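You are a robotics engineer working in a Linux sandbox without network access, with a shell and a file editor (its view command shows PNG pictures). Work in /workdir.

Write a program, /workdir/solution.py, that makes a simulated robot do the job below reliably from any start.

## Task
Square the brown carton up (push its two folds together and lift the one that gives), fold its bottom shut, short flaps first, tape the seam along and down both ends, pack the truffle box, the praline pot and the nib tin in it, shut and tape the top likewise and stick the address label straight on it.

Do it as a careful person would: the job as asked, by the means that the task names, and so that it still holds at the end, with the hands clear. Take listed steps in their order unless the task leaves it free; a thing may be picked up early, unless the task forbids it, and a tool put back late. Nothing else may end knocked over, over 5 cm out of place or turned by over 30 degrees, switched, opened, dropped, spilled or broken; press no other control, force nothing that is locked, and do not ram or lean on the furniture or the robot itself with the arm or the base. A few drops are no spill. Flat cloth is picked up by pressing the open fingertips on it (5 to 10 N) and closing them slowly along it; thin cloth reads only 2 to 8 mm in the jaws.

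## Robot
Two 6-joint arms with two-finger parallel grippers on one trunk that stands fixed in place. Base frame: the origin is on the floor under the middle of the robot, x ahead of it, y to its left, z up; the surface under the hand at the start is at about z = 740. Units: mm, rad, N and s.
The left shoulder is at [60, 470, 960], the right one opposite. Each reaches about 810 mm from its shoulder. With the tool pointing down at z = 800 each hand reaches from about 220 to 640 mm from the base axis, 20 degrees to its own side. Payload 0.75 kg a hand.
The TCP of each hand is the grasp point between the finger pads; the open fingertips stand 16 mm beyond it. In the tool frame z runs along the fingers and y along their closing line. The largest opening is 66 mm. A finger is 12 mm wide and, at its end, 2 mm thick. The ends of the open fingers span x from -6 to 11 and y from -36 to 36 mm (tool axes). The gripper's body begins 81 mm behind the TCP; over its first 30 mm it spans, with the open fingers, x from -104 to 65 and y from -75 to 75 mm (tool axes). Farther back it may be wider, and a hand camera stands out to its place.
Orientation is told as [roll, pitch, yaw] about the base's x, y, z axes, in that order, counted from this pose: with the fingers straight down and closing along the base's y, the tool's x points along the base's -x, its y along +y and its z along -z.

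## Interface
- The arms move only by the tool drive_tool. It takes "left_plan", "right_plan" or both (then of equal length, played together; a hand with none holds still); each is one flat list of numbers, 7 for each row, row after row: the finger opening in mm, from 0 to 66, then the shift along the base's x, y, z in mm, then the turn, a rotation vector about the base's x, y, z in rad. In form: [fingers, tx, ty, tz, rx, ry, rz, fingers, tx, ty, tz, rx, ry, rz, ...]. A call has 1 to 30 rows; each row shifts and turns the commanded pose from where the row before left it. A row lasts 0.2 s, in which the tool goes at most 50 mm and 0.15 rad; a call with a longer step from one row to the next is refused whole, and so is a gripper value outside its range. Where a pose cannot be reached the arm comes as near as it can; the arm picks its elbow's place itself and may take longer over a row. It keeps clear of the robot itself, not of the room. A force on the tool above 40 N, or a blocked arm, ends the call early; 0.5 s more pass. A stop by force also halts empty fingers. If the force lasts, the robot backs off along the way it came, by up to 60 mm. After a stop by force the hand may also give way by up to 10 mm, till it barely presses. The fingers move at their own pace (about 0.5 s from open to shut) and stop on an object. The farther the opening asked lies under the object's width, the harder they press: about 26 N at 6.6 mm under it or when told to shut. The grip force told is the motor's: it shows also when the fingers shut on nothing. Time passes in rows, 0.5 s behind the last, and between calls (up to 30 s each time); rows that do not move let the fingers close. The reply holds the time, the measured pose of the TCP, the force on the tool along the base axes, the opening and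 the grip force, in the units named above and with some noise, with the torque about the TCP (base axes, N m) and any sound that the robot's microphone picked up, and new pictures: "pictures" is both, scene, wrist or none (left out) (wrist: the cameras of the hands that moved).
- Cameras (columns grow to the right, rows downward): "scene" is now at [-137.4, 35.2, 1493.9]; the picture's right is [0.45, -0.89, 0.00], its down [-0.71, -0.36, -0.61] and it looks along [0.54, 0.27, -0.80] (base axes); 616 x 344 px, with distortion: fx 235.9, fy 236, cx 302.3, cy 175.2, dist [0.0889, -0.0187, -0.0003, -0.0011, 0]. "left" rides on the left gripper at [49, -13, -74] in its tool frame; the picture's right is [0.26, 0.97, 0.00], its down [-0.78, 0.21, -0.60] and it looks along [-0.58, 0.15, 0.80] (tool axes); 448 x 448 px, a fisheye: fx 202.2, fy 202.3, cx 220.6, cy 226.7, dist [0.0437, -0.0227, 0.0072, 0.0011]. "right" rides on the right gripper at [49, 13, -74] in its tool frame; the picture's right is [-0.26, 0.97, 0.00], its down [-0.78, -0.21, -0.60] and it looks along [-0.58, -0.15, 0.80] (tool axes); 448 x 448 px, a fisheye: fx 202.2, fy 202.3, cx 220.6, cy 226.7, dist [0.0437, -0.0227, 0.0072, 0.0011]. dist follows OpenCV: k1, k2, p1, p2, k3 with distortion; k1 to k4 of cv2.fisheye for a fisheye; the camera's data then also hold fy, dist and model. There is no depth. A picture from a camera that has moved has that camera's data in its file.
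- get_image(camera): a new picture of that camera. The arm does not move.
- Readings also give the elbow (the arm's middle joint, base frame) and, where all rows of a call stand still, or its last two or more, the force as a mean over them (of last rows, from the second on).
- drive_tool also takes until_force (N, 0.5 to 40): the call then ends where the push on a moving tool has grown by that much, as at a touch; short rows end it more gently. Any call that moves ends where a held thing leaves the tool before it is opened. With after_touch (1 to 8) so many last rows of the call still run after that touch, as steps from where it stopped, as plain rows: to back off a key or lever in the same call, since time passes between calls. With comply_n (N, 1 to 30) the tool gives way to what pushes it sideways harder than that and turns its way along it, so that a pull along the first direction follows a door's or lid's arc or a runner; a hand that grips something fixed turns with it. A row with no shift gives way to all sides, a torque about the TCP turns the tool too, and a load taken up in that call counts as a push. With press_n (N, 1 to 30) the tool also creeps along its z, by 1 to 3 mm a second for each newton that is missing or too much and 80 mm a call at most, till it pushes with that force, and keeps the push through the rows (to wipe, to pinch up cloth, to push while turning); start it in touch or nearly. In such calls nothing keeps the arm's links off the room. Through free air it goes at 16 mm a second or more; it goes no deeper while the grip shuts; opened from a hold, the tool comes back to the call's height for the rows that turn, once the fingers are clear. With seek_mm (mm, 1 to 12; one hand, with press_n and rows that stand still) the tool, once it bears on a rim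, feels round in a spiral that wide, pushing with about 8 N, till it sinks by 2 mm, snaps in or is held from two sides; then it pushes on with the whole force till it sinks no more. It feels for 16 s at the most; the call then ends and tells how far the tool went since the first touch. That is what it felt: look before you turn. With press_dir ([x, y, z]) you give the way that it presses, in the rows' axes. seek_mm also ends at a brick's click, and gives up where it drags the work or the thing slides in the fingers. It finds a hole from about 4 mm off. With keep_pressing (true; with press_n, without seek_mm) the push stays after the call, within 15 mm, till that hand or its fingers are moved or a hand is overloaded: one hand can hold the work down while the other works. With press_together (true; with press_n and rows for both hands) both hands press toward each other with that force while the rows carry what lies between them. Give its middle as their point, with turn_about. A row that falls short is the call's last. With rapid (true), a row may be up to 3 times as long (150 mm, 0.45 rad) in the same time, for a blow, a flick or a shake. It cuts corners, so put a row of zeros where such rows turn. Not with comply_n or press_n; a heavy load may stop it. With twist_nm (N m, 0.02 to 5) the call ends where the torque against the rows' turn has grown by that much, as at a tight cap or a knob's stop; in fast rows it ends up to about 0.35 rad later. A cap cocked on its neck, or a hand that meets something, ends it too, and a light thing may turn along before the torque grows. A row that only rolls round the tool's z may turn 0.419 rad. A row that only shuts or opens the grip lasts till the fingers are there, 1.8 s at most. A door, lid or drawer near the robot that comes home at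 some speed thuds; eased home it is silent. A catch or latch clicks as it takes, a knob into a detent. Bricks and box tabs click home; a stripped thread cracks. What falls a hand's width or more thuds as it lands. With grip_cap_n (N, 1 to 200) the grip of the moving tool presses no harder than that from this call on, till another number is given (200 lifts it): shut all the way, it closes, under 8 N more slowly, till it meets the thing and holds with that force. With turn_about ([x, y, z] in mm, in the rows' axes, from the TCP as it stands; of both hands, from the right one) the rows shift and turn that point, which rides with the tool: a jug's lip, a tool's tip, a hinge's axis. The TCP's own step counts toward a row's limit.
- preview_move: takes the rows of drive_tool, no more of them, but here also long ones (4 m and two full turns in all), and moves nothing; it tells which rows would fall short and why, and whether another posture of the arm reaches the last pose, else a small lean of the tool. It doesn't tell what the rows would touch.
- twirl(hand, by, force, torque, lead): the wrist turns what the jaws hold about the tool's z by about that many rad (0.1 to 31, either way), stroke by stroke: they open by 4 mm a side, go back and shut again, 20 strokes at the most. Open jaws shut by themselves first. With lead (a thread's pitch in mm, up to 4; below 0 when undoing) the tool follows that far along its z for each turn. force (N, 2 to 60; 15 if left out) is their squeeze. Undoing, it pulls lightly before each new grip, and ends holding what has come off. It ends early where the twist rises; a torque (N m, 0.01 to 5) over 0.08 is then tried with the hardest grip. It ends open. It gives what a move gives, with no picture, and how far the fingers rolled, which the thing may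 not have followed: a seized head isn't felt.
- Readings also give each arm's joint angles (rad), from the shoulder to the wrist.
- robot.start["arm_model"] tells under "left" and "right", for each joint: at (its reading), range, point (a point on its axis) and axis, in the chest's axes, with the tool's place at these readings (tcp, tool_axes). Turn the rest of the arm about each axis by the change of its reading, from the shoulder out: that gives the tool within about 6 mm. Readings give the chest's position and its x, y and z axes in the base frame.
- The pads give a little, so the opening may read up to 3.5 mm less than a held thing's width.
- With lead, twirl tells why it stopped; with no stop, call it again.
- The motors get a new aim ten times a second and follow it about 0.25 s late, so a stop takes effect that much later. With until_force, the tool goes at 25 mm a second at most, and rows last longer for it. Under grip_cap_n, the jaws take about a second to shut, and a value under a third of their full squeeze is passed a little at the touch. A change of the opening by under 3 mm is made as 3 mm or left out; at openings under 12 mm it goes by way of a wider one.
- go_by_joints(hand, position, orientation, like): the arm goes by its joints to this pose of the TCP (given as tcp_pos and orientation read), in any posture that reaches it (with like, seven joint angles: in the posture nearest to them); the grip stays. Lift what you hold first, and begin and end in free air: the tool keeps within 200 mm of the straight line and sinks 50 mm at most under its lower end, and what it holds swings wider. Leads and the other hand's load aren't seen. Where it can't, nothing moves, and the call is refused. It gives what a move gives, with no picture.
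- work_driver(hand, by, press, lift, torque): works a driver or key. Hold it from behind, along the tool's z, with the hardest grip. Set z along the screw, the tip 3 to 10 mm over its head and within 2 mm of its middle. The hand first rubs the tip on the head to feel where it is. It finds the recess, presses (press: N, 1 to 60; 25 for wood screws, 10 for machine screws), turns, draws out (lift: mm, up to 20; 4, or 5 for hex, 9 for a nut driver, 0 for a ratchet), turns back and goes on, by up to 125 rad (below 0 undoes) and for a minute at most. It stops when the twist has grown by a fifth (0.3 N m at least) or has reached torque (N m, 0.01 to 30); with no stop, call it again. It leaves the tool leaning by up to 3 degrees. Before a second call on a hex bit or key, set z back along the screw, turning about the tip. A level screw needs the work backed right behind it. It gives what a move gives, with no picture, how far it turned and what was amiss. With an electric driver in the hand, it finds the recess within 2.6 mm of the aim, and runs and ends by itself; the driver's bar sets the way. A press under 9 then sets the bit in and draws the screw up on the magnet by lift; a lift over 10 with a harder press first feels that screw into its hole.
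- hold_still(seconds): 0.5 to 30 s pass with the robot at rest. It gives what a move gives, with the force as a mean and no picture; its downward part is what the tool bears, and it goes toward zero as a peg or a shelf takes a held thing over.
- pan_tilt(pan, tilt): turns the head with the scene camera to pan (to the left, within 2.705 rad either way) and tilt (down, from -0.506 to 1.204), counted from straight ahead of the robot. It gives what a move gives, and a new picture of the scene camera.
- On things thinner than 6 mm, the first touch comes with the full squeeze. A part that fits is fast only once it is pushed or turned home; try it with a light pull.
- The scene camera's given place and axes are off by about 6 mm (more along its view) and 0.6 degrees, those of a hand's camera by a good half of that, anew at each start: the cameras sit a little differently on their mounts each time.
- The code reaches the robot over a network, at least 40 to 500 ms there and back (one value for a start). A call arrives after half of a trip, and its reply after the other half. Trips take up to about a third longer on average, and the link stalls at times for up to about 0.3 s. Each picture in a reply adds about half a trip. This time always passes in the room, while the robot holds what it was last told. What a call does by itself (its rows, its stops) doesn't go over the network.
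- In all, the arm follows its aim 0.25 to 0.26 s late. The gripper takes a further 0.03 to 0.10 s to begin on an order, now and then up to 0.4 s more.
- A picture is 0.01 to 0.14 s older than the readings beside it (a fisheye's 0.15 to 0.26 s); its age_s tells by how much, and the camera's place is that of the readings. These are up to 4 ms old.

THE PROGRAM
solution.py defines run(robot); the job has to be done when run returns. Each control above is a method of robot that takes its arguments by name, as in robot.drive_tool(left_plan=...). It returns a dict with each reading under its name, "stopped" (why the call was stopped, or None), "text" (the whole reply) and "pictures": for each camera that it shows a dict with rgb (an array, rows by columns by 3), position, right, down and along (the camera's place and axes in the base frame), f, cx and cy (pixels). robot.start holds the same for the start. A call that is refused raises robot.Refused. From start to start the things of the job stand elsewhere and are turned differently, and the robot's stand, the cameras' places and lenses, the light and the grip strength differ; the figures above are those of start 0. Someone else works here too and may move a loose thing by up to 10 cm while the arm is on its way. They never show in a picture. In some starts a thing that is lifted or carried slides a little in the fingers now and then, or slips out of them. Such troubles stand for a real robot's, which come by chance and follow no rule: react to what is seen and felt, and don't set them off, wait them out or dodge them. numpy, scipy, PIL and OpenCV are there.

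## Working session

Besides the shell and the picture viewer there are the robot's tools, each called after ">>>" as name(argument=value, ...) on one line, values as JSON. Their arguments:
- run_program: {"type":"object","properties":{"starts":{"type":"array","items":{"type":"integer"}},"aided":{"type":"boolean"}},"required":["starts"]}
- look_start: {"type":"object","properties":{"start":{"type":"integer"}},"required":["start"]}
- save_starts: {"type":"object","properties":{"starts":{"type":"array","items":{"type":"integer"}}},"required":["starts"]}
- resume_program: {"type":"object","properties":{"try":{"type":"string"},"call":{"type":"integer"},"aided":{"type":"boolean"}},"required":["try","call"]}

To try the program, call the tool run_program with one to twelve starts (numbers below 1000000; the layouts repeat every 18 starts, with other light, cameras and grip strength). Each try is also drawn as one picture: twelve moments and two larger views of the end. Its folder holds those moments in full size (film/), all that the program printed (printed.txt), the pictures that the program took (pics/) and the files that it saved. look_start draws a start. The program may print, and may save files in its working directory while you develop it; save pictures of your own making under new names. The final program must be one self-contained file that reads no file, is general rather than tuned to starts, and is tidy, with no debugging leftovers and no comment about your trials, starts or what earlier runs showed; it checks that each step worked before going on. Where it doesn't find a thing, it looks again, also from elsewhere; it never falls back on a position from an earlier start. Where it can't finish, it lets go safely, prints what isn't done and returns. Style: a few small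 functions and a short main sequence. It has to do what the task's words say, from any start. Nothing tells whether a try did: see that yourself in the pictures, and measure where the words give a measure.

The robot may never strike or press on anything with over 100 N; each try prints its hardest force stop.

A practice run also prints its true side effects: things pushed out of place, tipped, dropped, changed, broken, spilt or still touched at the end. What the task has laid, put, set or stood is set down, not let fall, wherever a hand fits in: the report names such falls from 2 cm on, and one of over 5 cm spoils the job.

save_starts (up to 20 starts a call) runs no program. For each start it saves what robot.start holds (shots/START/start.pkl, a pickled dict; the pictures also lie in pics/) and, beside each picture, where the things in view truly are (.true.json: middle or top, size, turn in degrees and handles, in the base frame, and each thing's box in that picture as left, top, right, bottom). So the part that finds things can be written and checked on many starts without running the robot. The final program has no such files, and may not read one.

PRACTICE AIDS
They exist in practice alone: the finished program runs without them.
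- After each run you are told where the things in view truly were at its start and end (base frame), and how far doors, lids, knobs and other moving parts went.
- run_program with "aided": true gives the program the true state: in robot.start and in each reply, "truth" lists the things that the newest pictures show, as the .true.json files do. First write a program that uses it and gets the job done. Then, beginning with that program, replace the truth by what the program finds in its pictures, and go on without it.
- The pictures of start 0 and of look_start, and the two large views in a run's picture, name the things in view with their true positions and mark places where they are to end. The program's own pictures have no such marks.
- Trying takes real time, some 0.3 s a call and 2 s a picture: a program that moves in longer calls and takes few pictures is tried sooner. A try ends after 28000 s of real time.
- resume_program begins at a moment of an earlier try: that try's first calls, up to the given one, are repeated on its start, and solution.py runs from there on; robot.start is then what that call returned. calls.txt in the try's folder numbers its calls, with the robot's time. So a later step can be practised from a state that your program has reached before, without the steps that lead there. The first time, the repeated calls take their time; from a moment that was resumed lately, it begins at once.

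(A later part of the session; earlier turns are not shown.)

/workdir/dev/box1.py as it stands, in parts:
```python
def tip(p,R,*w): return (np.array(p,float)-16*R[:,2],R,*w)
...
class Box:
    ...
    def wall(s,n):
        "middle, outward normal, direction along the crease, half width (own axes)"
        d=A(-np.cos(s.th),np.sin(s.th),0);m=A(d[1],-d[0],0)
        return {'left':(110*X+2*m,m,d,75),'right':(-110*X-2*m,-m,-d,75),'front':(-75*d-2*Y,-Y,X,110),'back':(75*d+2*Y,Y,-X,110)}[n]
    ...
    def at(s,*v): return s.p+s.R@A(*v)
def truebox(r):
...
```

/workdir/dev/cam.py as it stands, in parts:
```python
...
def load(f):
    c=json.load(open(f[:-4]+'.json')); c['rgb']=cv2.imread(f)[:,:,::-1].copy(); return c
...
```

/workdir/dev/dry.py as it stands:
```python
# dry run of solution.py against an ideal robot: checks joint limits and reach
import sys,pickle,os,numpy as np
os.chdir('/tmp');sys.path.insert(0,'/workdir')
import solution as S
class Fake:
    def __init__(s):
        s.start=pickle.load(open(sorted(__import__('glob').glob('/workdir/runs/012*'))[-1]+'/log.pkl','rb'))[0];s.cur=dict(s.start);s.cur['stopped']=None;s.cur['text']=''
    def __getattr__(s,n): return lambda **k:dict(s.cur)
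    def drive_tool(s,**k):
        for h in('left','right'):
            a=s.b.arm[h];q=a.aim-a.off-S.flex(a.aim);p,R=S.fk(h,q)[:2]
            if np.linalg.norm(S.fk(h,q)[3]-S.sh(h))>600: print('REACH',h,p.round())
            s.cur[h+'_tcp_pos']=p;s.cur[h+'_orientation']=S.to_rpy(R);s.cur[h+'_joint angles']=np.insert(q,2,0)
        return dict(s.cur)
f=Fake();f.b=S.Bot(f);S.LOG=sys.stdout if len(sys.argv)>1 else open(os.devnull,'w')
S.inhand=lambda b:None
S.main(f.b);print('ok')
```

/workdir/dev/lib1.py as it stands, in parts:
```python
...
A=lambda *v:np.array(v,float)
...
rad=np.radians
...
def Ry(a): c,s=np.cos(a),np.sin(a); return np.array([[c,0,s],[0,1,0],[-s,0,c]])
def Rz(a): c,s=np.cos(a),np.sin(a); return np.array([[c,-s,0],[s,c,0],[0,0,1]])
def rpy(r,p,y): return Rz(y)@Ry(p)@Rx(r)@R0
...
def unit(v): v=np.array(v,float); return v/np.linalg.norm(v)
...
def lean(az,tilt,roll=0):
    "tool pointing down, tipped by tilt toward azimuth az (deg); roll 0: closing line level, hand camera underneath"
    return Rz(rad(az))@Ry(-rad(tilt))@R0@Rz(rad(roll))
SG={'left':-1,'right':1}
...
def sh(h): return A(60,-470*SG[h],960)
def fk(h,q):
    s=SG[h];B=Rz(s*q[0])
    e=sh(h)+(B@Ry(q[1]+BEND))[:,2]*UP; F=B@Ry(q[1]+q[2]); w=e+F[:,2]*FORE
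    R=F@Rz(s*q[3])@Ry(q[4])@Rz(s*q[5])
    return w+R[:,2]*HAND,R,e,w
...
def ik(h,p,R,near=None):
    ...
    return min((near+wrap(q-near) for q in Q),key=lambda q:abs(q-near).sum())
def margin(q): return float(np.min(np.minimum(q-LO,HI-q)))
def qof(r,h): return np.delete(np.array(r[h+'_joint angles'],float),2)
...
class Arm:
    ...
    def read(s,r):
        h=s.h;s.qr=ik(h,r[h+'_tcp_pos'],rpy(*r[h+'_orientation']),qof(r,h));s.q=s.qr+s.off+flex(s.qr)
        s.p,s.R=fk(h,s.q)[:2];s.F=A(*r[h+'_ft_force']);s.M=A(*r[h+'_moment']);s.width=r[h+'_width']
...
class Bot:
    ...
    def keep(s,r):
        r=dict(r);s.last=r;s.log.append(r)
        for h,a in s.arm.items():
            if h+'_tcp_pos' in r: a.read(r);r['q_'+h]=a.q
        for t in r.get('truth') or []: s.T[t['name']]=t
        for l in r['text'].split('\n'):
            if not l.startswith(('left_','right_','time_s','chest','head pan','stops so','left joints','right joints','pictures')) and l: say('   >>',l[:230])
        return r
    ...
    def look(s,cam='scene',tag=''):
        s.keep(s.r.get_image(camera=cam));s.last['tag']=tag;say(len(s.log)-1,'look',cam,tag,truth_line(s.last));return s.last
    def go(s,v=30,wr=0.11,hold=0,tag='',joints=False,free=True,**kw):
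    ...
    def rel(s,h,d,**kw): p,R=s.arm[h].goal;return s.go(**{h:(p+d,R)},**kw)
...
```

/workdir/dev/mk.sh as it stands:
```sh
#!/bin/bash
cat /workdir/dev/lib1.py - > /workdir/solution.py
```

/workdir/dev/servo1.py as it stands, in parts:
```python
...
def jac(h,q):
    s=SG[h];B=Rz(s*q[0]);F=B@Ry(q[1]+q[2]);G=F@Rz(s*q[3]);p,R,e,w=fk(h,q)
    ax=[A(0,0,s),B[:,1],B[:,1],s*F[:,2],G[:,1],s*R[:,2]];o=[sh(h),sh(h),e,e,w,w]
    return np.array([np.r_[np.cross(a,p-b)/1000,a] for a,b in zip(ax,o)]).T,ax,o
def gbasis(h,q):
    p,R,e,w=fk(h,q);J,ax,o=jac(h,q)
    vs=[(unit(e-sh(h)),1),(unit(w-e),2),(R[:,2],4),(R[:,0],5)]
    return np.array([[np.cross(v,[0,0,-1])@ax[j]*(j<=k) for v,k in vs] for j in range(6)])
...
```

View /workdir/start0/pics/000_scene.png

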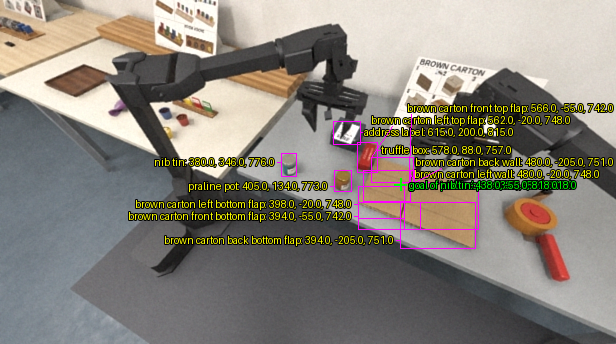

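```bash
cd /workdir
cat > dev/e10.py <<'E'
def flat(b):
    B=truebox(b.look());return B,B.at(*B.wall('front')[0])*A(1,1,0)+Z*744,unit(B.R[:,0]*A(1,1,0))
def opening(b,top=172):
    D=lean(0,0,0)
    b.go(right=(A(470,-180,830),D,66),left=(A(330,200,950),lean(-90,10,0),66),tag='over',joints=True)
    b.go(right=(A(470,-180,775),D),v=15,hold=2)
    b.go(right=(A(470,-180,764),D),v=4,hold=2,free=False)
    b.go(right=(A(395,-205,764),D),v=10,tag='drag',free=False,hold=2)
    b.go(right=(A(395,-205,850),D))
    B,c,u=flat(b);az=np.degrees(np.arctan2(u[1],u[0]))
    RL=lambda t:lean(az-180,t,0);RR=lean(az,26,0);lf=c+u*110;rf=c-u*260
    b.go(right=tip(rf-u*20+Z*80,RR),left=tip(lf+u*15+Z*100,RL(10)),tag='near',joints=True)
    b.go(right=tip(rf-u*17+Z*12,RR),left=tip(lf+u*13+Z*12,RL(10)),v=12,hold=2)
    b.go(right=tip(rf-u*17+Z*4,RR),left=tip(lf+u*10+Z*2,RL(10)),v=4,hold=2)
    b.go(left=tip(lf+u*10-Z*11,RL(10)),v=4,hold=2,free=False)
    b.go(right=tip(rf+u*22+Z*4,RR),v=5,hold=2,tag='squeeze',free=False)
    arc=lambda a:(Z*np.sin(rad(a))-u*np.cos(rad(a)))*150-u*220
    b.go(right=[tip(lf+arc(a)+u*(26-a/5)-Z*3,RR) for a in(8,16,25,40,55)],v=6,pictures='scene',tag='a55',free=False,hold=2)
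    for d,a,t in((0,58,12),(70,60,14),(110,75,32),(140,90,45),(150,102,52)):
        o=lf-u*d
        b.go(left=tip(o+u*4+Z*2,RL(t)),right=tip(o+arc(a)-Z*2,RR),v=6,pictures='scene',tag='a%d'%a,free=False,hold=2)
    B=truebox(b.last);o=B.at(*B.wall('front')[0])*A(1,1,0)+Z*744+u*110
    b.go(left=tip(o+u*45+Z*10,RL(50)),v=15,free=False)
    b.go(left=tip(o+u*120+Z*170,RL(30)),v=20,pictures='scene')
    b.go(left=(A(330,250,1000),lean(-60,20)),joints=True)
    for a in (115,130,145,160,top):
        b.go(right=tip(o+arc(a)+Z*1,RR),v=8,pictures='scene',tag='a%d'%a,free=False,hold=2)
    truebox(b.last)
    for a in (160,145,130,115,100,85,70):
        b.go(right=tip(o+arc(a)+Z*7,RR),v=10,pictures='scene',tag='b%d'%a,free=False,hold=2)
    b.rel('right',Z*60-u*40,pictures='scene');truebox(b.last)
    for i in range(2): b.r.hold_still(seconds=20);b.look()
def main(b):
    b.r.pan_tilt(pan=-0.2,tilt=0.95)
    opening(b)
E
cat dev/box1.py dev/e10.py | dev/mk.sh; python3 dev/dry.py
```

```text
Traceback (most recent call last):
  File "/workdir/dev/dry.py", line 17, in <module>
    S.main(f.b);print('ok')
    ~~~~~~^^^^^
  File "/workdir/solution.py", line 199, in main
    opening(b)
    ~~~~~~~^^^
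  File "/workdir/solution.py", line 185, in opening
    b.go(left=tip(o+u*4+Z*2,RL(t)),right=tip(o+arc(a)-Z*2,RR),v=6,pictures='scene',tag='a%d'%a,free=False,hold=2)
    ~~~~^^^^^^^^^^^^^^^^^^^^^^^^^^^^^^^^^^^^^^^^^^^^^^^^^^^^^^^^^^^^^^^^^^^^^^^^^^^^^^^^^^^^^^^^^^^^^^^^^^^^^^^^^
  File "/workdir/solution.py", line 114, in go
    if bad: raise RuntimeError('limits %s %s'%(tag,bad))
            ^^^^^^^^^^^^^^^^^^^^^^^^^^^^^^^^^^^^^^^^^^^^
RuntimeError: limits a60 {'left': array([ 0.8 ,  1.25,  0.47,  0.18,  1.25, -0.82])}
```

>>> run_program(starts=[0], aided=true)

```text
start 0: the program ran to its end; ended at 116 s after 38 calls; force stops 2, the hardest at 40 N; side effects: none; picture: runs/021_start0/film.png
truly, at the start (base frame, mm): truffle box middle [578.0, 88.0, 757.0], turned 3.0 degrees; brown carton inside top [438.0, -55.0, 818.0], turned -90.0 degrees; praline pot middle [405.0, 134.0, 773.0], turned 6.0 degrees; nib tin middle [380.0, 346.0, 776.0], turned 5.0 degrees; address label middle [615.0, 200.0, 815.0], turned -90.0 degrees; brown carton left bottom flap middle [398.0, -20.0, 748.0], turned to 0.0 degrees (shut 90.0, open 0.0); brown carton front bottom flap middle [394.0, -55.0, 742.0], turned to 0.0 degrees (shut 90.0, open 0.0); brown carton back bottom flap middle [394.0, -205.0, 751.0], turned to 0.0 degrees (shut 90.0, open 0.0); brown carton left wall middle [480.0, -20.0, 748.0], turned to 2.0 degrees (shut 90.0, open 0.0); brown carton back wall middle [480.0, -205.0, 751.0], turned to 178.0 degrees (shut 90.0, open 0.0); brown carton left top flap middle [562.0, -20.0, 748.0], turned to 0.0 degrees (shut 90.0, open 0.0); brown carton front top flap middle [566.0, -55.0, 742.0], turned to 0.0 degrees (shut 90.0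, open 0.0)
truly, at the end (base frame, mm): brown carton middle [423.0, -95.0, 742.0], turned -94.0 degrees; truffle box middle [578.0, 88.0, 757.0], turned 3.0 degrees; brown carton inside top [381.0, -92.0, 818.0], turned -94.0 degrees; praline pot middle [405.0, 134.0, 773.0], turned 6.0 degrees; nib tin middle [380.0, 346.0, 776.0], turned 5.0 degrees; address label middle [615.0, 200.0, 815.0], turned -90.0 degrees; red tape gun middle [504.0, -466.0, 769.0], turned 10.0 degrees; brown carton right wall middle [415.0, -208.0, 819.0], turned to 89.0 degrees (shut 90.0, open 0.0); brown carton right top flap middle [497.0, -214.0, 818.0], turned to 0.0 degrees (shut 90.0, open 0.0); brown carton right bottom flap middle [332.0, -202.0, 818.0], turned to 0.0 degrees (shut 90.0, open 0.0); brown carton left bottom flap middle [349.0, 21.0, 819.0], turned to -0.0 degrees (shut 90.0, open 0.0); brown carton left wall middle [431.0, 15.0, 819.0], turned to 89.0 degrees (shut 90.0, open 0.0); brown carton back wall middle [423.0, -98.0, 895.0], turned to 91.0 degrees (shut 90.0, open 0.0); brown carton back top flap middle [509.0, -104.0, 895.0], turned to 0.0 degrees (shut 90.0, open 0.0); brown carton back bottom flap middle [337.0, -91.0, 895.0], turned to 0.0 degrees (shut 90.0, open 0.0); brown carton left top flap middle [514.0, 9.0, 819.0], turned to -0.0 degrees (shut 90.0, open 0.0)
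truly, parts that move: brown carton left bottom flap turns from 90 (shut) to 0 (open) degrees: 0 at the start, 0 to 0 on the way, -0 at the end; brown carton front bottom flap turns from 90 (shut) to 0 (open) degrees: 0 at the start, 0 to 0.5 on the way, 0.5 at the end; brown carton back bottom flap turns from 90 (shut) to 0 (open) degrees: 0 at the start, 0 to 0 on the way, 0 at the end; brown carton left wall turns from 90 (shut) to 0 (open) degrees: 2 at the start, 2 to 135 on the way, 89 at the end; brown carton back wall turns from 90 (shut) to 0 (open) degrees: 178 at the start, 45 to 178 on the way, 91 at the end; brown carton left top flap turns from 90 (shut) to 0 (open) degrees: 0 at the start, 0 to 0 on the way, -0 at the end; brown carton front top flap turns from 90 (shut) to 0 (open) degrees: 0 at the start, 0 to 0.1 on the way, 0.1 at the end; brown carton back top flap turns from 90 (shut) to 0 (open) degrees: 0 at the start, 0 to 0 on the way, 0 at the end
```

```bash
cd /workdir; cut -c1-230 runs/021_start0/log.txt | tail -42; python3 dev/show.py - scene
```

```text
3  t9  R [ 470 -179  769] e[0.2 1.2 5. ] 0.5d F[-4 -3 11] w65.5 | 
4 drag t12  R [ 400 -204  768] e[5.1 1.5 4.4] 1.2d F[ 5  4 -1] w66.0 | 
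5  t13  R [ 397 -205  852] e[ 1.7 -0.2  1.9] 0.5d F[ 2  2 -4] w66.0 | 
   >> taken
6 look scene  bw=178 bbf=0 btf=0 fbf=0 lw=2 ftf=0 lbf=0 ltf=0
    box [ 414. -153.  746.] a [ 0.02  1.   -0.  ] c [ 1.   -0.02 -0.  ] th 2 n8 e1.1
7 near t19  L [417  50 855] e[-1.8  0.8 -5.2] 0.7d F[-7  8  0] w66.0 R [ 410 -364  840] e[-0.2  0.9  1.2] 0.6d F[ 7  0 -4] w66.0 | 
8  t21  L [419  47 771] e[ 0.4 -0.9 -1.1] 0.2d F[ 2 -1  3] w66.0 R [ 407 -363  766] e[-3.4 -0.8 -4.2] 1.0d F[-3 -1  3] w66.0 | 
9  t23  L [419  45 762] e[ 0.1 -0.1 -0.2] 0.3d F[-2  3  2] w66.0 R [ 409 -362  761] e[-1.   0.2 -1. ] 0.4d F[-4 -1  3] w66.0 | 
10  t25  L [418  44 754] e[-0.4 -0.3  5.5] 0.6d F[-12  13  14] w66.0 | 
11 squeeze t27  R [ 416 -334  762] e[  5.4 -10.5  -0.4] 1.4d F[-5 -6  3] w66.0 | 
12 a55 t33  R [ 419 -271  884] e[ 6.7 -4.5  5.3] 1.2d F[ 0 -2 -4] w66.0 | lw=55 ltf=0 lbf=0 bw=125 rbf=-0 ftf=0 btf=0 bbf=0 fbf=0
13 a58 t35  L [422  46 755] e[ 3.3  7.  -7.1] 0.8d F[ 8 -6 -6] w66.0 R [ 418 -277  888] e[ 6.4 -2.5  4.8] 1.4d F[ 6 -1 -3] w66.0 | lw=52 ltf=0 lbf=0 bw=128 rbf=-0 btf=0 ftf=0 fbf=0 bbf=0
14 a60 t38  L [421 -22 757] e[ 4.3  7.7 -4.4] 0.9d F[-9 14  0] w66.0 R [ 415 -343  892] e[ 4.  -2.7  5.7] 1.2d F[ 7 -1 -3] w66.0 | lw=54 ltf=0 lbf=0 bw=126 rbf=-0 ftf=0 btf=0 fbf=0 bbf=0
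15 a75 t41  L [420 -61 758] e[ 4.1  4.6 -1.9] 0.4d F[ 6 -6 -3] w66.0 R [ 415 -347  906] e[ 4.3 -3.4  5. ] 1.2d F[ 2 -1 -3] w66.0 | lw=73 ltf=0 lbf=0 bw=107 rbf=-0 btf=0 ftf=0 bbf=0 fbf=0
16 a90 t43  L [420 -89 756] e[ 3.9  3.5 -1.8] 0.2d F[0 2 1] w66.0 R [ 416 -339  912] e[ 5.2 -3.7  5.3] 1.1d F[ 2 -2 -3] w66.0 | lw=89 ltf=0 lbf=0 bw=91 rbf=-0 btf=0 ftf=0 bbf=0 fbf=0
17 a102 t44  L [422 -97 755] e[ 6.4  4.4 -0.4] 0.4d F[-2  5  3] w66.0 R [ 418 -318  908] e[ 7.2 -4.1  4.9] 1.4d F[-6 -5  5] w65.8 | lw=101 ltf=0 lbf=0 bw=79 rbf=-0 btf=0 ftf=0 bbf=0 fbf=0
    box [ 409. -205.  822.] a [0.04 1.   0.03] c [ 1.   -0.04  0.  ] th 101 n10 e1.5
18  t46  L [412 -50 761] e[ 0.6  0.4 -3.2] 0.2d F[ 7 -7 -6] w66.0 | 
19  t48  L [413  20 926] e[ 0.2 -0.5 -1.6] 0.5d F[ 0 -1 -5] w66.0 | bw=80 rbf=-0 btf=0 bbf=0 lw=100 lbf=-0 ltf=-0 ftf=0 fbf=0
20  t51  L [ 331  250 1010] e[ 0.6 -0.2 10.3] 1.0d F[ 6 -3  0] w66.0 | 
21 a115 t53  R [ 413 -271  900] e[ 5.3 -0.1  4.6] 1.1d F[-4 -2  3] w66.0 | rw=112 rtf=-0 bw=68 rbf=-0 btf=0 bbf=0 ftf=0 fbf=0 lw=112 ltf=-0
22 a130 t55  R [ 412 -237  879] e[4.4 0.9 4.5] 0.9d F[-4 -3  3] w66.0 | rw=127 rtf=-0 bw=53 rbf=-0 btf=0 bbf=0 ftf=0 fbf=0 lw=127 ltf=-0
23 a145 t57  R [ 419 -214  857] e[10.5 -2.3 12.1] 2.4d F[-5 -8 16] w66.0 | rw=135 rtf=-0 rbf=-0 bw=45 ftf=0 btf=0 fbf=0 bbf=0 lw=135 ltf=-0
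   >> stopped in row 7 (right hand): the force on the tool passed its limit at 40 N (the readings are from after the stop); the commanded pose is now the measured one
24 a160 t59  R [ 433 -197  847] e[24.2 -4.1 35.9] 5.4d F[1 0 0] w66.0 | rw=135 rtf=-0 rbf=-0 ftf=0 bw=45 fbf=0 btf=0 bbf=0 lw=135 ltf=-0
   >> stopped in row 8 (right hand): the force on the tool passed its limit at 40 N (the readings are from after the stop); the commanded pose is now the measured one
25 a172 t61  R [ 433 -194  826] e[23.9 -8.2 45.4] 5.6d F[ 1  1 -3] w66.0 | rw=124 rtf=0 rbf=0 ftf=0 fbf=0 bw=56 btf=0 bbf=0 lw=124 ltf=-0
    box [431. -67. 806.] a [ 0.05  1.   -0.  ] c [ 1.   -0.05 -0.  ] th 124 n11 e1.1
26 b160 t63  R [ 415 -193  823] e[6.2 0.5 6.3] 1.4d F[ 6  2 -3] w66.0 | rw=119 rbf=0 rtf=0 fbf=0 ftf=0 bw=61 bbf=0 btf=0 lw=119 lbf=-0
27 b145 t65  R [ 415 -207  868] e[ 6.6  4.8 16.4] 2.1d F[ 5  4 -3] w66.0 | rbf=0 bw=81 bbf=0 btf=0 fbf=0 ftf=0 lw=99 lbf=-0 ltf=-0
28 b130 t67  R [ 416 -232  898] e[ 8.2  5.9 18. ] 2.5d F[ 6  2 -4] w66.0 | rbf=0 bw=91 btf=0 bbf=0 ftf=0 fbf=0 lw=89 ltf=-0 lbf=-0
29 b115 t68  R [ 415 -268  919] e[ 7.1  2.9 18. ] 2.3d F[ 8  2 -1] w66.0 | rbf=0 bw=91 btf=0 bbf=0 ftf=0 fbf=0 lw=89 lbf=-0 ltf=-0
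30 b100 t70  R [ 414 -303  932] e[ 6.9  4.6 18.9] 2.5d F[ 6  2 -2] w66.0 | rbf=0 bw=91 btf=0 bbf=0 ftf=0 fbf=0 lbf=-0 lw=89 ltf=-0
31 b85 t72  R [ 414 -342  933] e[ 8.1  5.1 18.5] 2.5d F[ 6  1 -2] w66.0 | rbf=0 bw=91 btf=0 bbf=0 lbf=-0 ftf=0 fbf=0 lw=89 ltf=-0
32 b70 t74  R [ 412 -382  923] e[ 7.   3.5 16.7] 2.2d F[0 0 2] w66.0 | rbf=0 bw=91 btf=0 bbf=0 lbf=-0 lw=89 ftf=0 fbf=0 ltf=-0
33  t75  R [ 410 -421  984] e[ 5.7  4.  18.1] 2.6d F[ 0 -1 -3] w66.0 | rbf=0 lbf=-0 lw=89 bw=91 btf=0 bbf=0 ltf=-0 ftf=0
    box [423. -97. 818.] a [0.08 1.   0.  ] c [ 1.   -0.08 -0.  ] th 89 n9 e1.9
   >> taken
34 look scene  rbf=0 lbf=-0 lw=89 bw=91 btf=0 bbf=0 ltf=-0 ftf=0
   >> taken
35 look scene  rbf=0 lbf=-0 lw=89 bw=91 btf=0 bbf=0 ltf=-0 ftf=0
```

View /tmp/m.png

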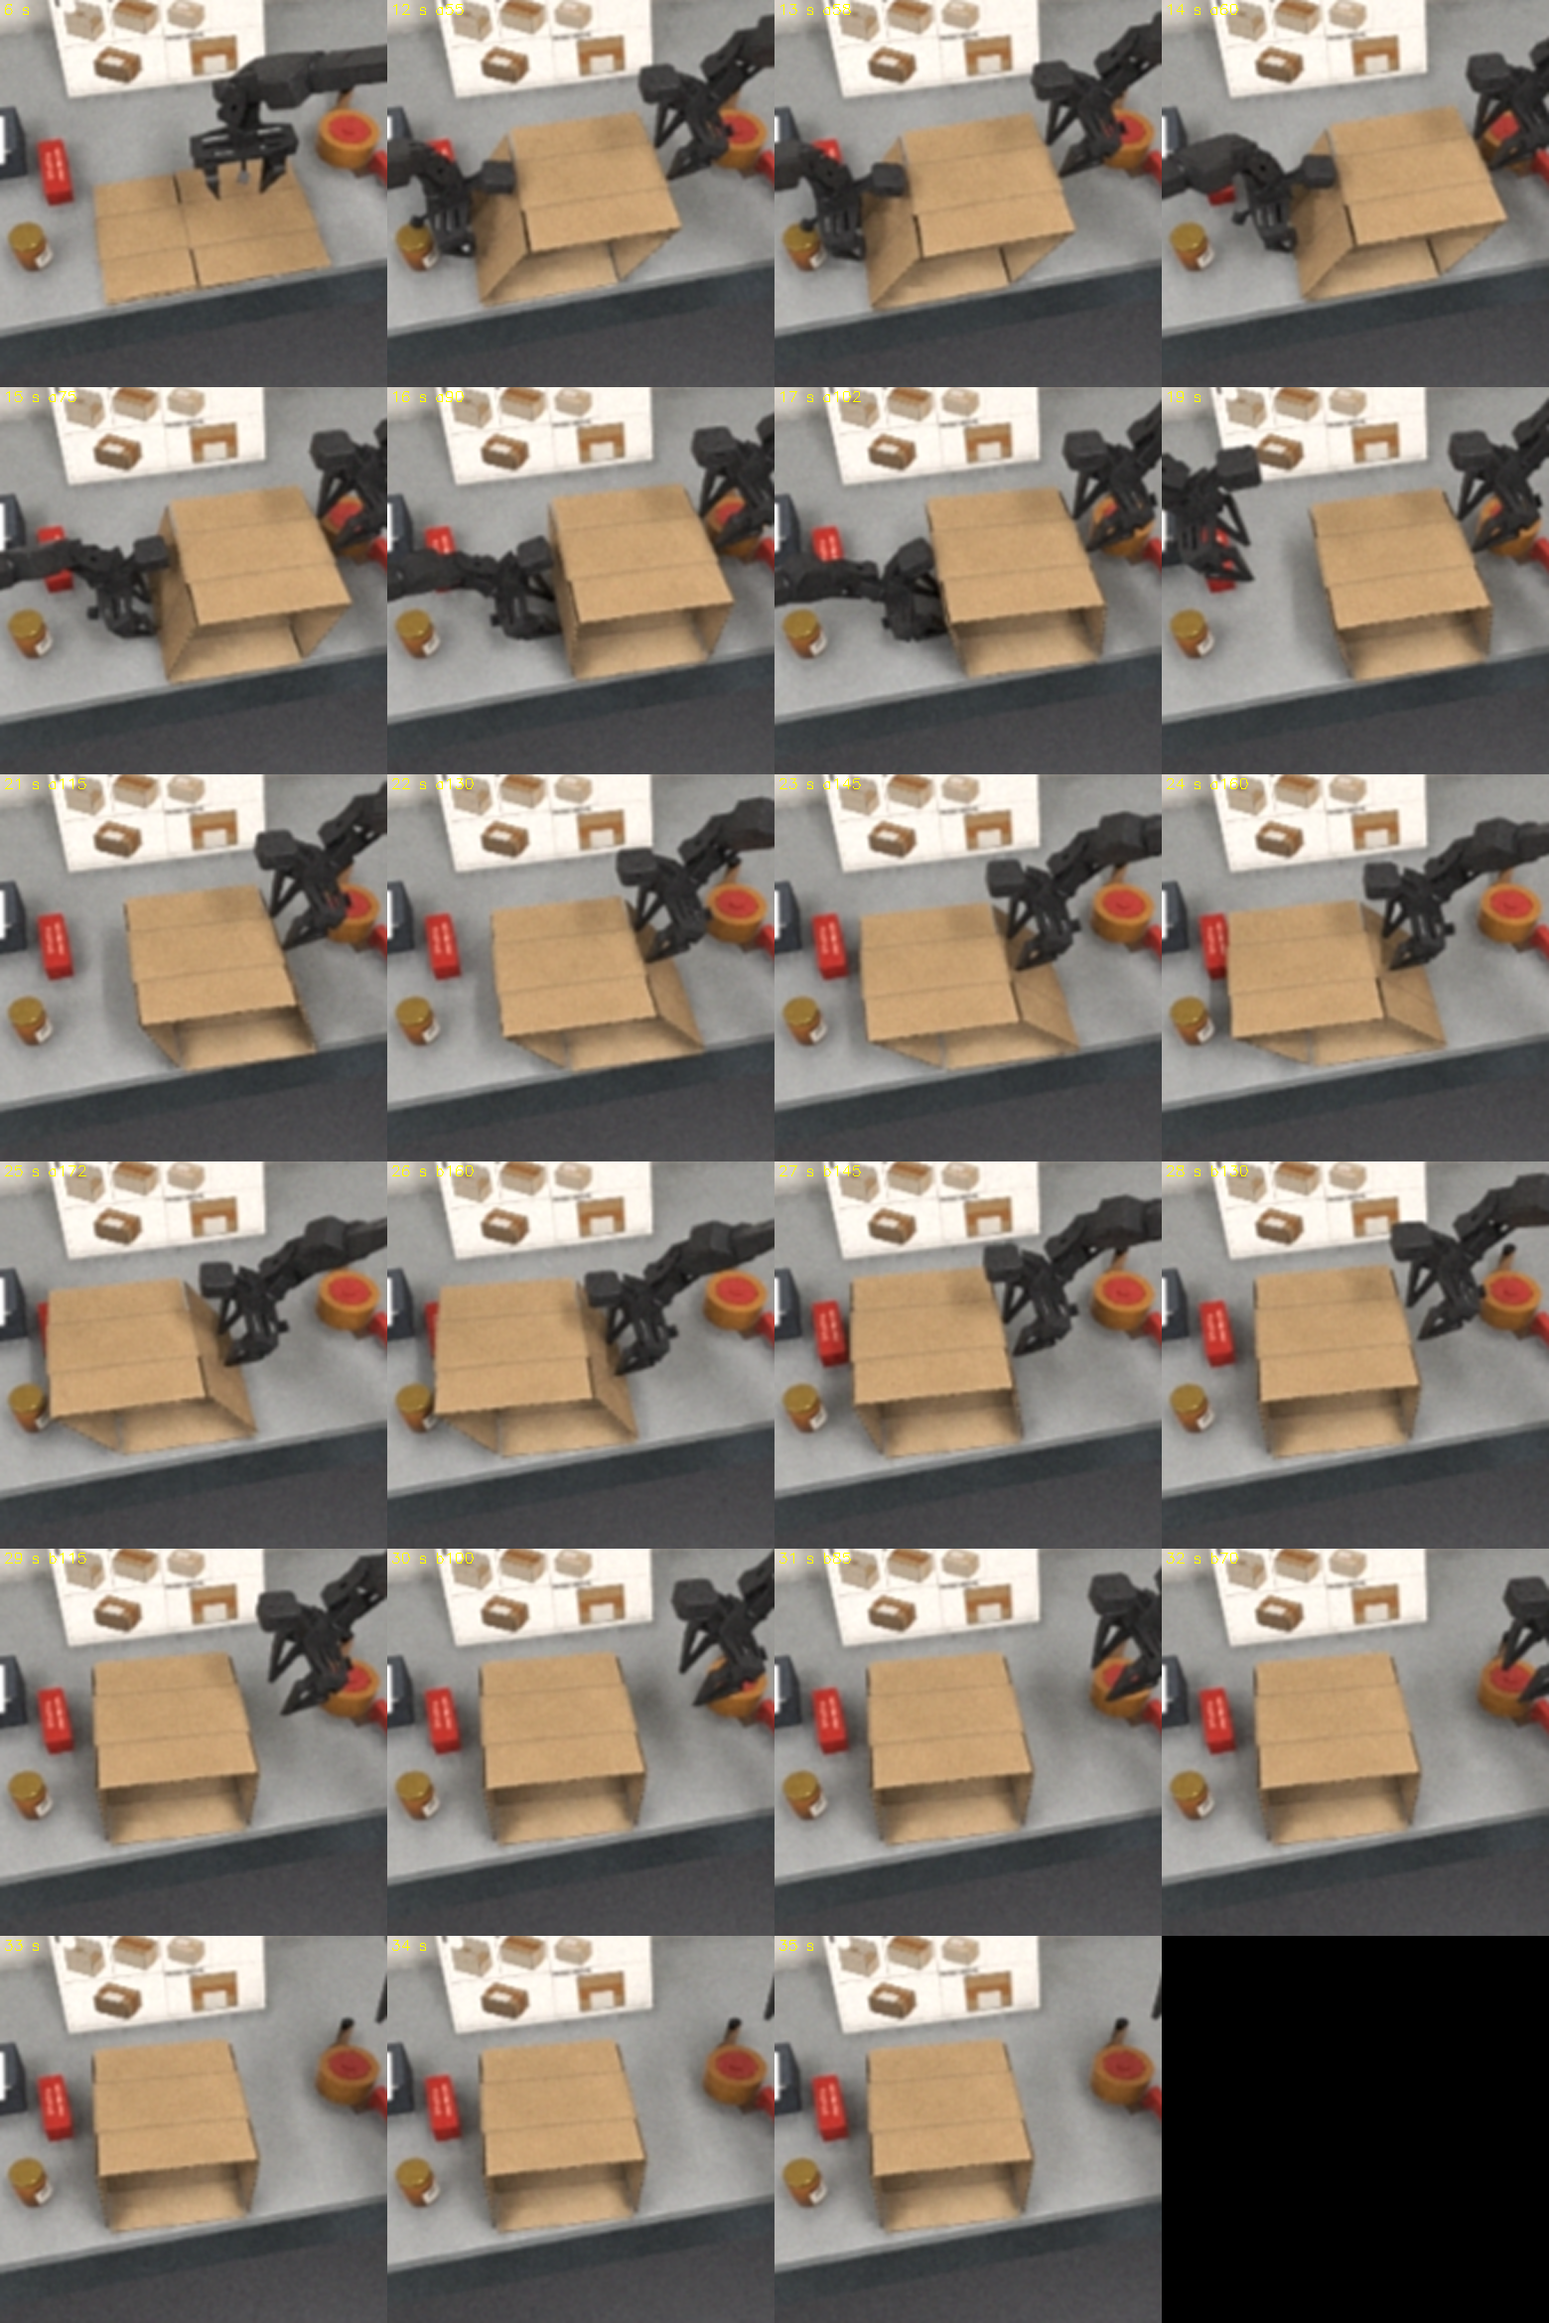

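```bash
cd /workdir
cat dev/servo1.py; cat dev/e4.py; cat dev/e3.py | head -30
```

```text
import sys; sys.path.insert(0,'/workdir/dev')
from lib0 import *
np.set_printoptions(precision=2,suppress=True,linewidth=170)
def jac(h,q):
    s=SG[h];B=Rz(s*q[0]);F=B@Ry(q[1]+q[2]);G=F@Rz(s*q[3]);p,R,e,w=fk(h,q)
    ax=[A(0,0,s),B[:,1],B[:,1],s*F[:,2],G[:,1],s*R[:,2]];o=[sh(h),sh(h),e,e,w,w]
    return np.array([np.r_[np.cross(a,p-b)/1000,a] for a,b in zip(ax,o)]).T,ax,o
def gbasis(h,q):
    p,R,e,w=fk(h,q);J,ax,o=jac(h,q)
    vs=[(unit(e-sh(h)),1),(unit(w-e),2),(R[:,2],4),(R[:,0],5)]
    return np.array([[np.cross(v,[0,0,-1])@ax[j]*(j<=k) for v,k in vs] for j in range(6)])
if __name__=='__main__':
  L=pickle.load(open('/workdir/runs/006_start0/log.pkl','rb'));h='right'
  L=[r for r in L if 'cmd_right' in r][:112]
  QC=np.array([ik(h,*r['cmd_right'][:2])[0] for r in L]);Q=np.array([ik(h,r[h+'_tcp_pos'],rpy(*r[h+'_orientation']))[0] for r in L])
  G=np.array([gbasis(h,q) for q in Q]);D=np.diff(QC,axis=0,prepend=QC[:1]);k=np.arange(112)%7
  TAU=np.array([jac(h,q)[0].T@np.r_[r[h+'_ft_force'],r[h+'_moment']] for q,r in zip(Q,L)])
  from plot import panel
  P=[]
  for j in range(6):
    m=(k>0)&(abs(D[:,j])>.03);X=np.c_[G[:,j],np.sign(D[:,j])];c=np.linalg.lstsq(X[m],(Q-QC)[m,j],rcond=1e-6)[0]
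    print(j,c*1000,'res',((Q-QC)[m,j]-X[m]@c).std()*1000)
    e=(Q-QC)[:,j]-X[:,:4]@c[:4]
    P.append(np.vstack([panel([(D[k>0,j],e[k>0]*1000),(np.clip(D[k==0,j],-.2,.2),e[k==0]*1000)],W=260),panel([(TAU[:,j],e*1000)],W=260)]))
  cv2.imwrite('/tmp/m.png',np.hstack(P))
WATCH[:]=['red tape gun','bc inside']
GAM=rad(37.5)
GT=np.c_[A(-np.cos(GAM),0,-np.sin(GAM)),Y,A(np.sin(GAM),0,-np.cos(GAM))]  # tool axes in gun frame
GP=A(-45,-17,-5)
RO=A(141.5,-51,0)
def tip(p,R,*w): return (A(*p)-16*R[:,2],R,*w)
def gunR(al,phi):
    w=-Rz(rad(al))[:,0];return np.c_[-Z,np.cross(w,-Z),w]@Rz(-rad(phi))
def gun(p,al,phi):
    G=gunR(al,phi);return (A(*p)+G@(GP-RO),G@GT)
def inhand(b):
    t=b.T['red tape gun'];c=A(*t['centre']);h=A(*t['handles'][0]);d=(c-h)@b.R.R
    say('    gun c in tool',(c-b.R.p)@b.R.R,'expect',-GP@GT,'gam %.1f yaw %.1f'%(np.degrees(np.arctan2(d[2],-d[0])),np.degrees(np.arcsin(d[1]/np.linalg.norm(d)))-10.3),'M',b.R.M)
def pick(b):
    G=Rz(rad(10));g=A(504,-466,769)+G@GP;D=G@GT
    b.go(right=(g+Z*100,D,50),left=(A(330,150,950),lean(-90,5),66),tag='over',joints=True)
    b.go(right=(g+Z*20,D),v=15,hold=2)
    b.go(right=(g,D),v=5,hold=2,pictures='wrist')
    b.grip('right',0,pictures='wrist',tag='grip',free=False);inhand(b)
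    b.rel('right',Z*60,v=8,hold=3,pictures='wrist',tag='lift',free=False);inhand(b)
    b.rel('right',Z*150,v=20,hold=10,pictures='wrist',tag='lift');inhand(b)
def main(b):
    b.r.pan_tilt(pan=-0.2,tilt=0.9)
    pick(b)
    b.go(left=(A(330,330,1000),lean(-60,35)),joints=True)
    b.go(right=gun(A(480,-20,900),90,-20),joints=True,wr=.08,hold=2,tag='upright');say(b.R.q)
    b.go(left=(A(400,200,920),lean(-70,70,180)),joints=True)
    def see(tag): b.look('left',tag);inhand(b)
    for phi,x0,x1,y,dz in((-20,480,390,-20,12),(-20,560,500,-20,12),(-20,440,380,-110,12)):
        b.go(right=gun(A(x0,y,790),90,phi),v=15,hold=2)
        b.go(right=gun(A(x0,y,772),90,phi),v=8,hold=2)
        b.go(right=gun(A(x0,y,764-dz),90,phi),v=3,hold=4,free=False);see('down%d'%phi)
        b.go(right=gun(A(x1,y,764-dz),90,phi),v=5,hold=2,free=False);see('run')
        b.go(right=gun(A(x1,y,800),90,phi),v=8,hold=2,free=False);see('up')
    b.look()
WATCH[:]=['red tape gun','bc inside']
GAM=rad(37.5)
GT=np.c_[A(-np.cos(GAM),0,-np.sin(GAM)),Y,A(np.sin(GAM),0,-np.cos(GAM))]  # tool axes in gun frame
GP=A(-45,-17,-5)
RO=A(141.5,-51,0)
def tip(p,R,*w): return (A(*p)-16*R[:,2],R,*w)
def gunR(al,phi):
    w=-Rz(rad(al))[:,0];return np.c_[-Z,np.cross(w,-Z),w]@Rz(-rad(phi))
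def gun(p,al,phi):
    G=gunR(al,phi);return (A(*p)+G@(GP-RO),G@GT)
def inhand(b):
    t=b.T['red tape gun'];c=A(*t['centre']);h=A(*t['handles'][0]);d=(c-h)@b.R.R
    say('    gun c in tool',(c-b.R.p)@b.R.R,'expect',-GP@GT,'gam %.1f yaw %.1f'%(np.degrees(np.arctan2(d[2],-d[0])),np.degrees(np.arcsin(d[1]/np.linalg.norm(d)))-10.3),'M',b.R.M)
def pick(b):
    G=Rz(rad(10));g=A(504,-466,769)+G@GP;D=G@GT
    b.go(right=(g+Z*100,D,50),left=(A(330,150,950),lean(-90,5),66),tag='over',joints=True)
    b.go(right=(g+Z*20,D),v=15,hold=2)
    b.go(right=(g,D),v=5,hold=2,pictures='wrist')
    b.grip('right',0,pictures='wrist',tag='grip',free=False);inhand(b)
    b.rel('right',Z*60,v=8,hold=3,pictures='wrist',tag='lift',free=False);inhand(b)
    b.rel('right',Z*150,v=20,hold=10,pictures='wrist',tag='lift');inhand(b)
def main(b):
    b.r.pan_tilt(pan=-0.2,tilt=0.9)
    pick(b)
    b.go(right=gun(A(480,-290,830),0,-20),joints=True,wr=.08,hold=2,pictures='both',tag='upright');inhand(b);say(b.R.q)
    LL=lean(-80,25)
    b.go(left=tip(A(430,0,860),LL))
    b.go(left=tip(A(430,0,765),LL),v=15)
    b.go(left=tip(A(430,0,745),LL),v=4,free=False)
    def see(tag): b.look('left',tag);inhand(b)
```

```bash
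cd /workdir; cat > /tmp/k.py <<'E'
import sys; sys.path.insert(0,'/workdir/dev')
from servo1 import *
import lib1
L=pickle.load(open('/workdir/runs/006_start0/log.pkl','rb'));h='right'
L=[r for r in L if 'cmd_right' in r];print(len(L))
QC=np.array([ik(h,*r['cmd_right'][:2])[0] for r in L]);Q=np.array([ik(h,r[h+'_tcp_pos'],rpy(*r[h+'_orientation']))[0] for r in L])
TAU=np.array([jac(h,q)[0].T@np.r_[r[h+'_ft_force'],r[h+'_moment']] for q,r in zip(Q,L)])
G=np.array([gbasis(h,q) for q in Q])
for j in range(6):
    X=np.c_[(Q-QC)[:,j],G[:,j]];m=abs((Q-QC)[:,j])<.1
    c=np.linalg.lstsq(X[m],TAU[m,j],rcond=1e-6)[0];print(j,c,(TAU[m,j]-X[m]@c).std(),TAU[m,j].std())
E
python3 /tmp/k.py
```

```text
131
0 [31.02  0.    0.    0.    0.  ] 0.5015722579680478 0.5124803540187045
1 [34.13 -0.51  0.17  0.32  0.66] 1.2528685142787919 1.4345152822245095
2 [137.03  -0.    -1.14  -0.73  -0.01] 0.899917901262566 1.265751317229462
3 [-0.51  0.    0.    0.13  0.01] 0.21318052124091907 0.21793618036117812
4 [ 0.98 -0.    0.    0.01  0.08] 1.0047151251655775 1.0033356861133287
5 [0.65 0.   0.   0.   0.  ] 0.03897953020916648 0.039147728676622494
```

```bash
cd /workdir; python3 - <<'E'
s=open('dev/lib1.py').read()
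s=s.replace("r['q_'+h]=a.q\n","r['q_'+h]=a.q;r['qr_'+h]=a.qr;r['qc_'+h]=ik(h,*a.cmd,a.qr);r['dir_'+h]=a.dir.copy()\n")
s=s.replace("def margin(q)","""def jac(h,q):
    s=SG[h];B=Rz(s*q[0]);F=B@Ry(q[1]+q[2]);p,R,e,w=fk(h,q)
    ax=[A(0,0,s),B[:,1],B[:,1],s*F[:,2],(F@Rz(s*q[3]))[:,1],s*R[:,2]];o=[sh(h),sh(h),e,e,w,w]
    return np.array([np.r_[np.cross(a,p-b)/1000,a] for a,b in zip(ax,o)]).T
def margin(q)""")
open('dev/lib1.py','w').write(s)
E
cat > dev/e11.py <<'E'
def main(b):
    for p,R in ((A(680,-300,740),lean(0,35)),(A(640,-350,740),lean(70,35)),(A(300,-360,740),lean(0,0,60)),(A(660,-330,740),lean(100,40,90))):
        b.go(right=tip(p+Z*100,R,30),joints=True)
        b.go(right=tip(p+Z*8,R),v=15,hold=2)
        for d in ((0,0,-4),(0,0,-9),(0,0,-14),(7,0,-14),(-7,0,-14),(0,18,-14),(0,-18,-14),(0,0,-14),(0,0,-7),(0,0,10)):
            b.go(right=tip(p+d,R),v=5,hold=3,free=False)
        b.go(right=tip(p+Z*100,R))
E
cat dev/box1.py dev/e11.py | dev/mk.sh; python3 dev/dry.py
```

```text
Traceback (most recent call last):
  File "/workdir/dev/dry.py", line 17, in <module>
    S.main(f.b);print('ok')
    ~~~~~~^^^^^
  File "/workdir/solution.py", line 171, in main
    b.go(right=tip(p+Z*100,R,30),joints=True)
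    ~~~~^^^^^^^^^^^^^^^^^^^^^^^^^^^^^^^^^^^^^
  File "/workdir/solution.py", line 118, in go
    if bad: raise RuntimeError('limits %s %s'%(tag,bad))
            ^^^^^^^^^^^^^^^^^^^^^^^^^^^^^^^^^^^^^^^^^^^^
RuntimeError: limits  {'right': array([ 0.01,  1.3 ,  0.21,  0.7 ,  1.73, -0.09])}
```

>>> run_program(starts=[0])

```text
start 0: the program ran to its end; ended at 77 s after 40 calls; force stops 8, the hardest at 71 N; side effects: none; picture: runs/022_start0/film.png
truly, at the start (base frame, mm): truffle box middle [578.0, 88.0, 757.0], turned 3.0 degrees; brown carton inside top [438.0, -55.0, 818.0], turned -90.0 degrees; praline pot middle [405.0, 134.0, 773.0], turned 6.0 degrees; nib tin middle [380.0, 346.0, 776.0], turned 5.0 degrees; address label middle [615.0, 200.0, 815.0], turned -90.0 degrees; brown carton left bottom flap middle [398.0, -20.0, 748.0], turned to 0.0 degrees (shut 90.0, open 0.0); brown carton front bottom flap middle [394.0, -55.0, 742.0], turned to 0.0 degrees (shut 90.0, open 0.0); brown carton back bottom flap middle [394.0, -205.0, 751.0], turned to 0.0 degrees (shut 90.0, open 0.0); brown carton left wall middle [480.0, -20.0, 748.0], turned to 2.0 degrees (shut 90.0, open 0.0); brown carton back wall middle [480.0, -205.0, 751.0], turned to 178.0 degrees (shut 90.0, open 0.0); brown carton left top flap middle [562.0, -20.0, 748.0], turned to 0.0 degrees (shut 90.0, open 0.0); brown carton front top flap middle [566.0, -55.0, 742.0], turned to 0.0 degrees (shut 90.0, open 0.0)
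truly, at the end (base frame, mm): truffle box middle [578.0, 88.0, 757.0], turned 3.0 degrees; brown carton inside top [438.0, -55.0, 818.0], turned -90.0 degrees; praline pot middle [405.0, 134.0, 773.0], turned 6.0 degrees; nib tin middle [380.0, 346.0, 776.0], turned 5.0 degrees; address label middle [615.0, 200.0, 815.0], turned -90.0 degrees; brown carton back bottom flap middle [394.0, -205.0, 751.0], turned to 0.0 degrees (shut 90.0, open 0.0); brown carton back wall middle [480.0, -205.0, 751.0], turned to 178.0 degrees (shut 90.0, open 0.0); red tape gun middle [496.0, -471.0, 769.0], turned 8.0 degrees; brown carton back top flap middle [566.0, -205.0, 751.0], turned to 0.0 degrees (shut 90.0, open 0.0); brown carton front bottom flap middle [394.0, -55.0, 742.0], turned to 0.0 degrees (shut 90.0, open 0.0); brown carton left bottom flap middle [398.0, -20.0, 748.0], turned to 0.0 degrees (shut 90.0, open 0.0); brown carton left wall middle [480.0, -20.0, 748.0], turned to 2.0 degrees (shut 90.0, open 0.0); brown carton front top flap middle [566.0, -55.0, 742.0], turned to 0.0 degrees (shut 90.0, open 0.0); brown carton left top flap middle [562.0, -20.0, 748.0], turned to 0.0 degrees (shut 90.0, open 0.0)
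truly, parts that move: brown carton left bottom flap turns from 90 (shut) to 0 (open) degrees: 0 at the start, 0 to 0 on the way, 0 at the end; brown carton front bottom flap turns from 90 (shut) to 0 (open) degrees: 0 at the start, 0 to 0 on the way, 0 at the end; brown carton back bottom flap turns from 90 (shut) to 0 (open) degrees: 0 at the start, 0 to 0 on the way, 0 at the end; brown carton left wall turns from 90 (shut) to 0 (open) degrees: 2 at the start, 2 to 2 on the way, 2 at the end; brown carton back wall turns from 90 (shut) to 0 (open) degrees: 178 at the start, 178 to 178 on the way, 178 at the end; brown carton left top flap turns from 90 (shut) to 0 (open) degrees: 0 at the start, 0 to 0 on the way, 0 at the end; brown carton front top flap turns from 90 (shut) to 0 (open) degrees: 0 at the start, 0 to 0 on the way, 0 at the end; brown carton back top flap turns from 90 (shut) to 0 (open) degrees: 0 at the start, 0 to 0 on the way, 0 at the end
```

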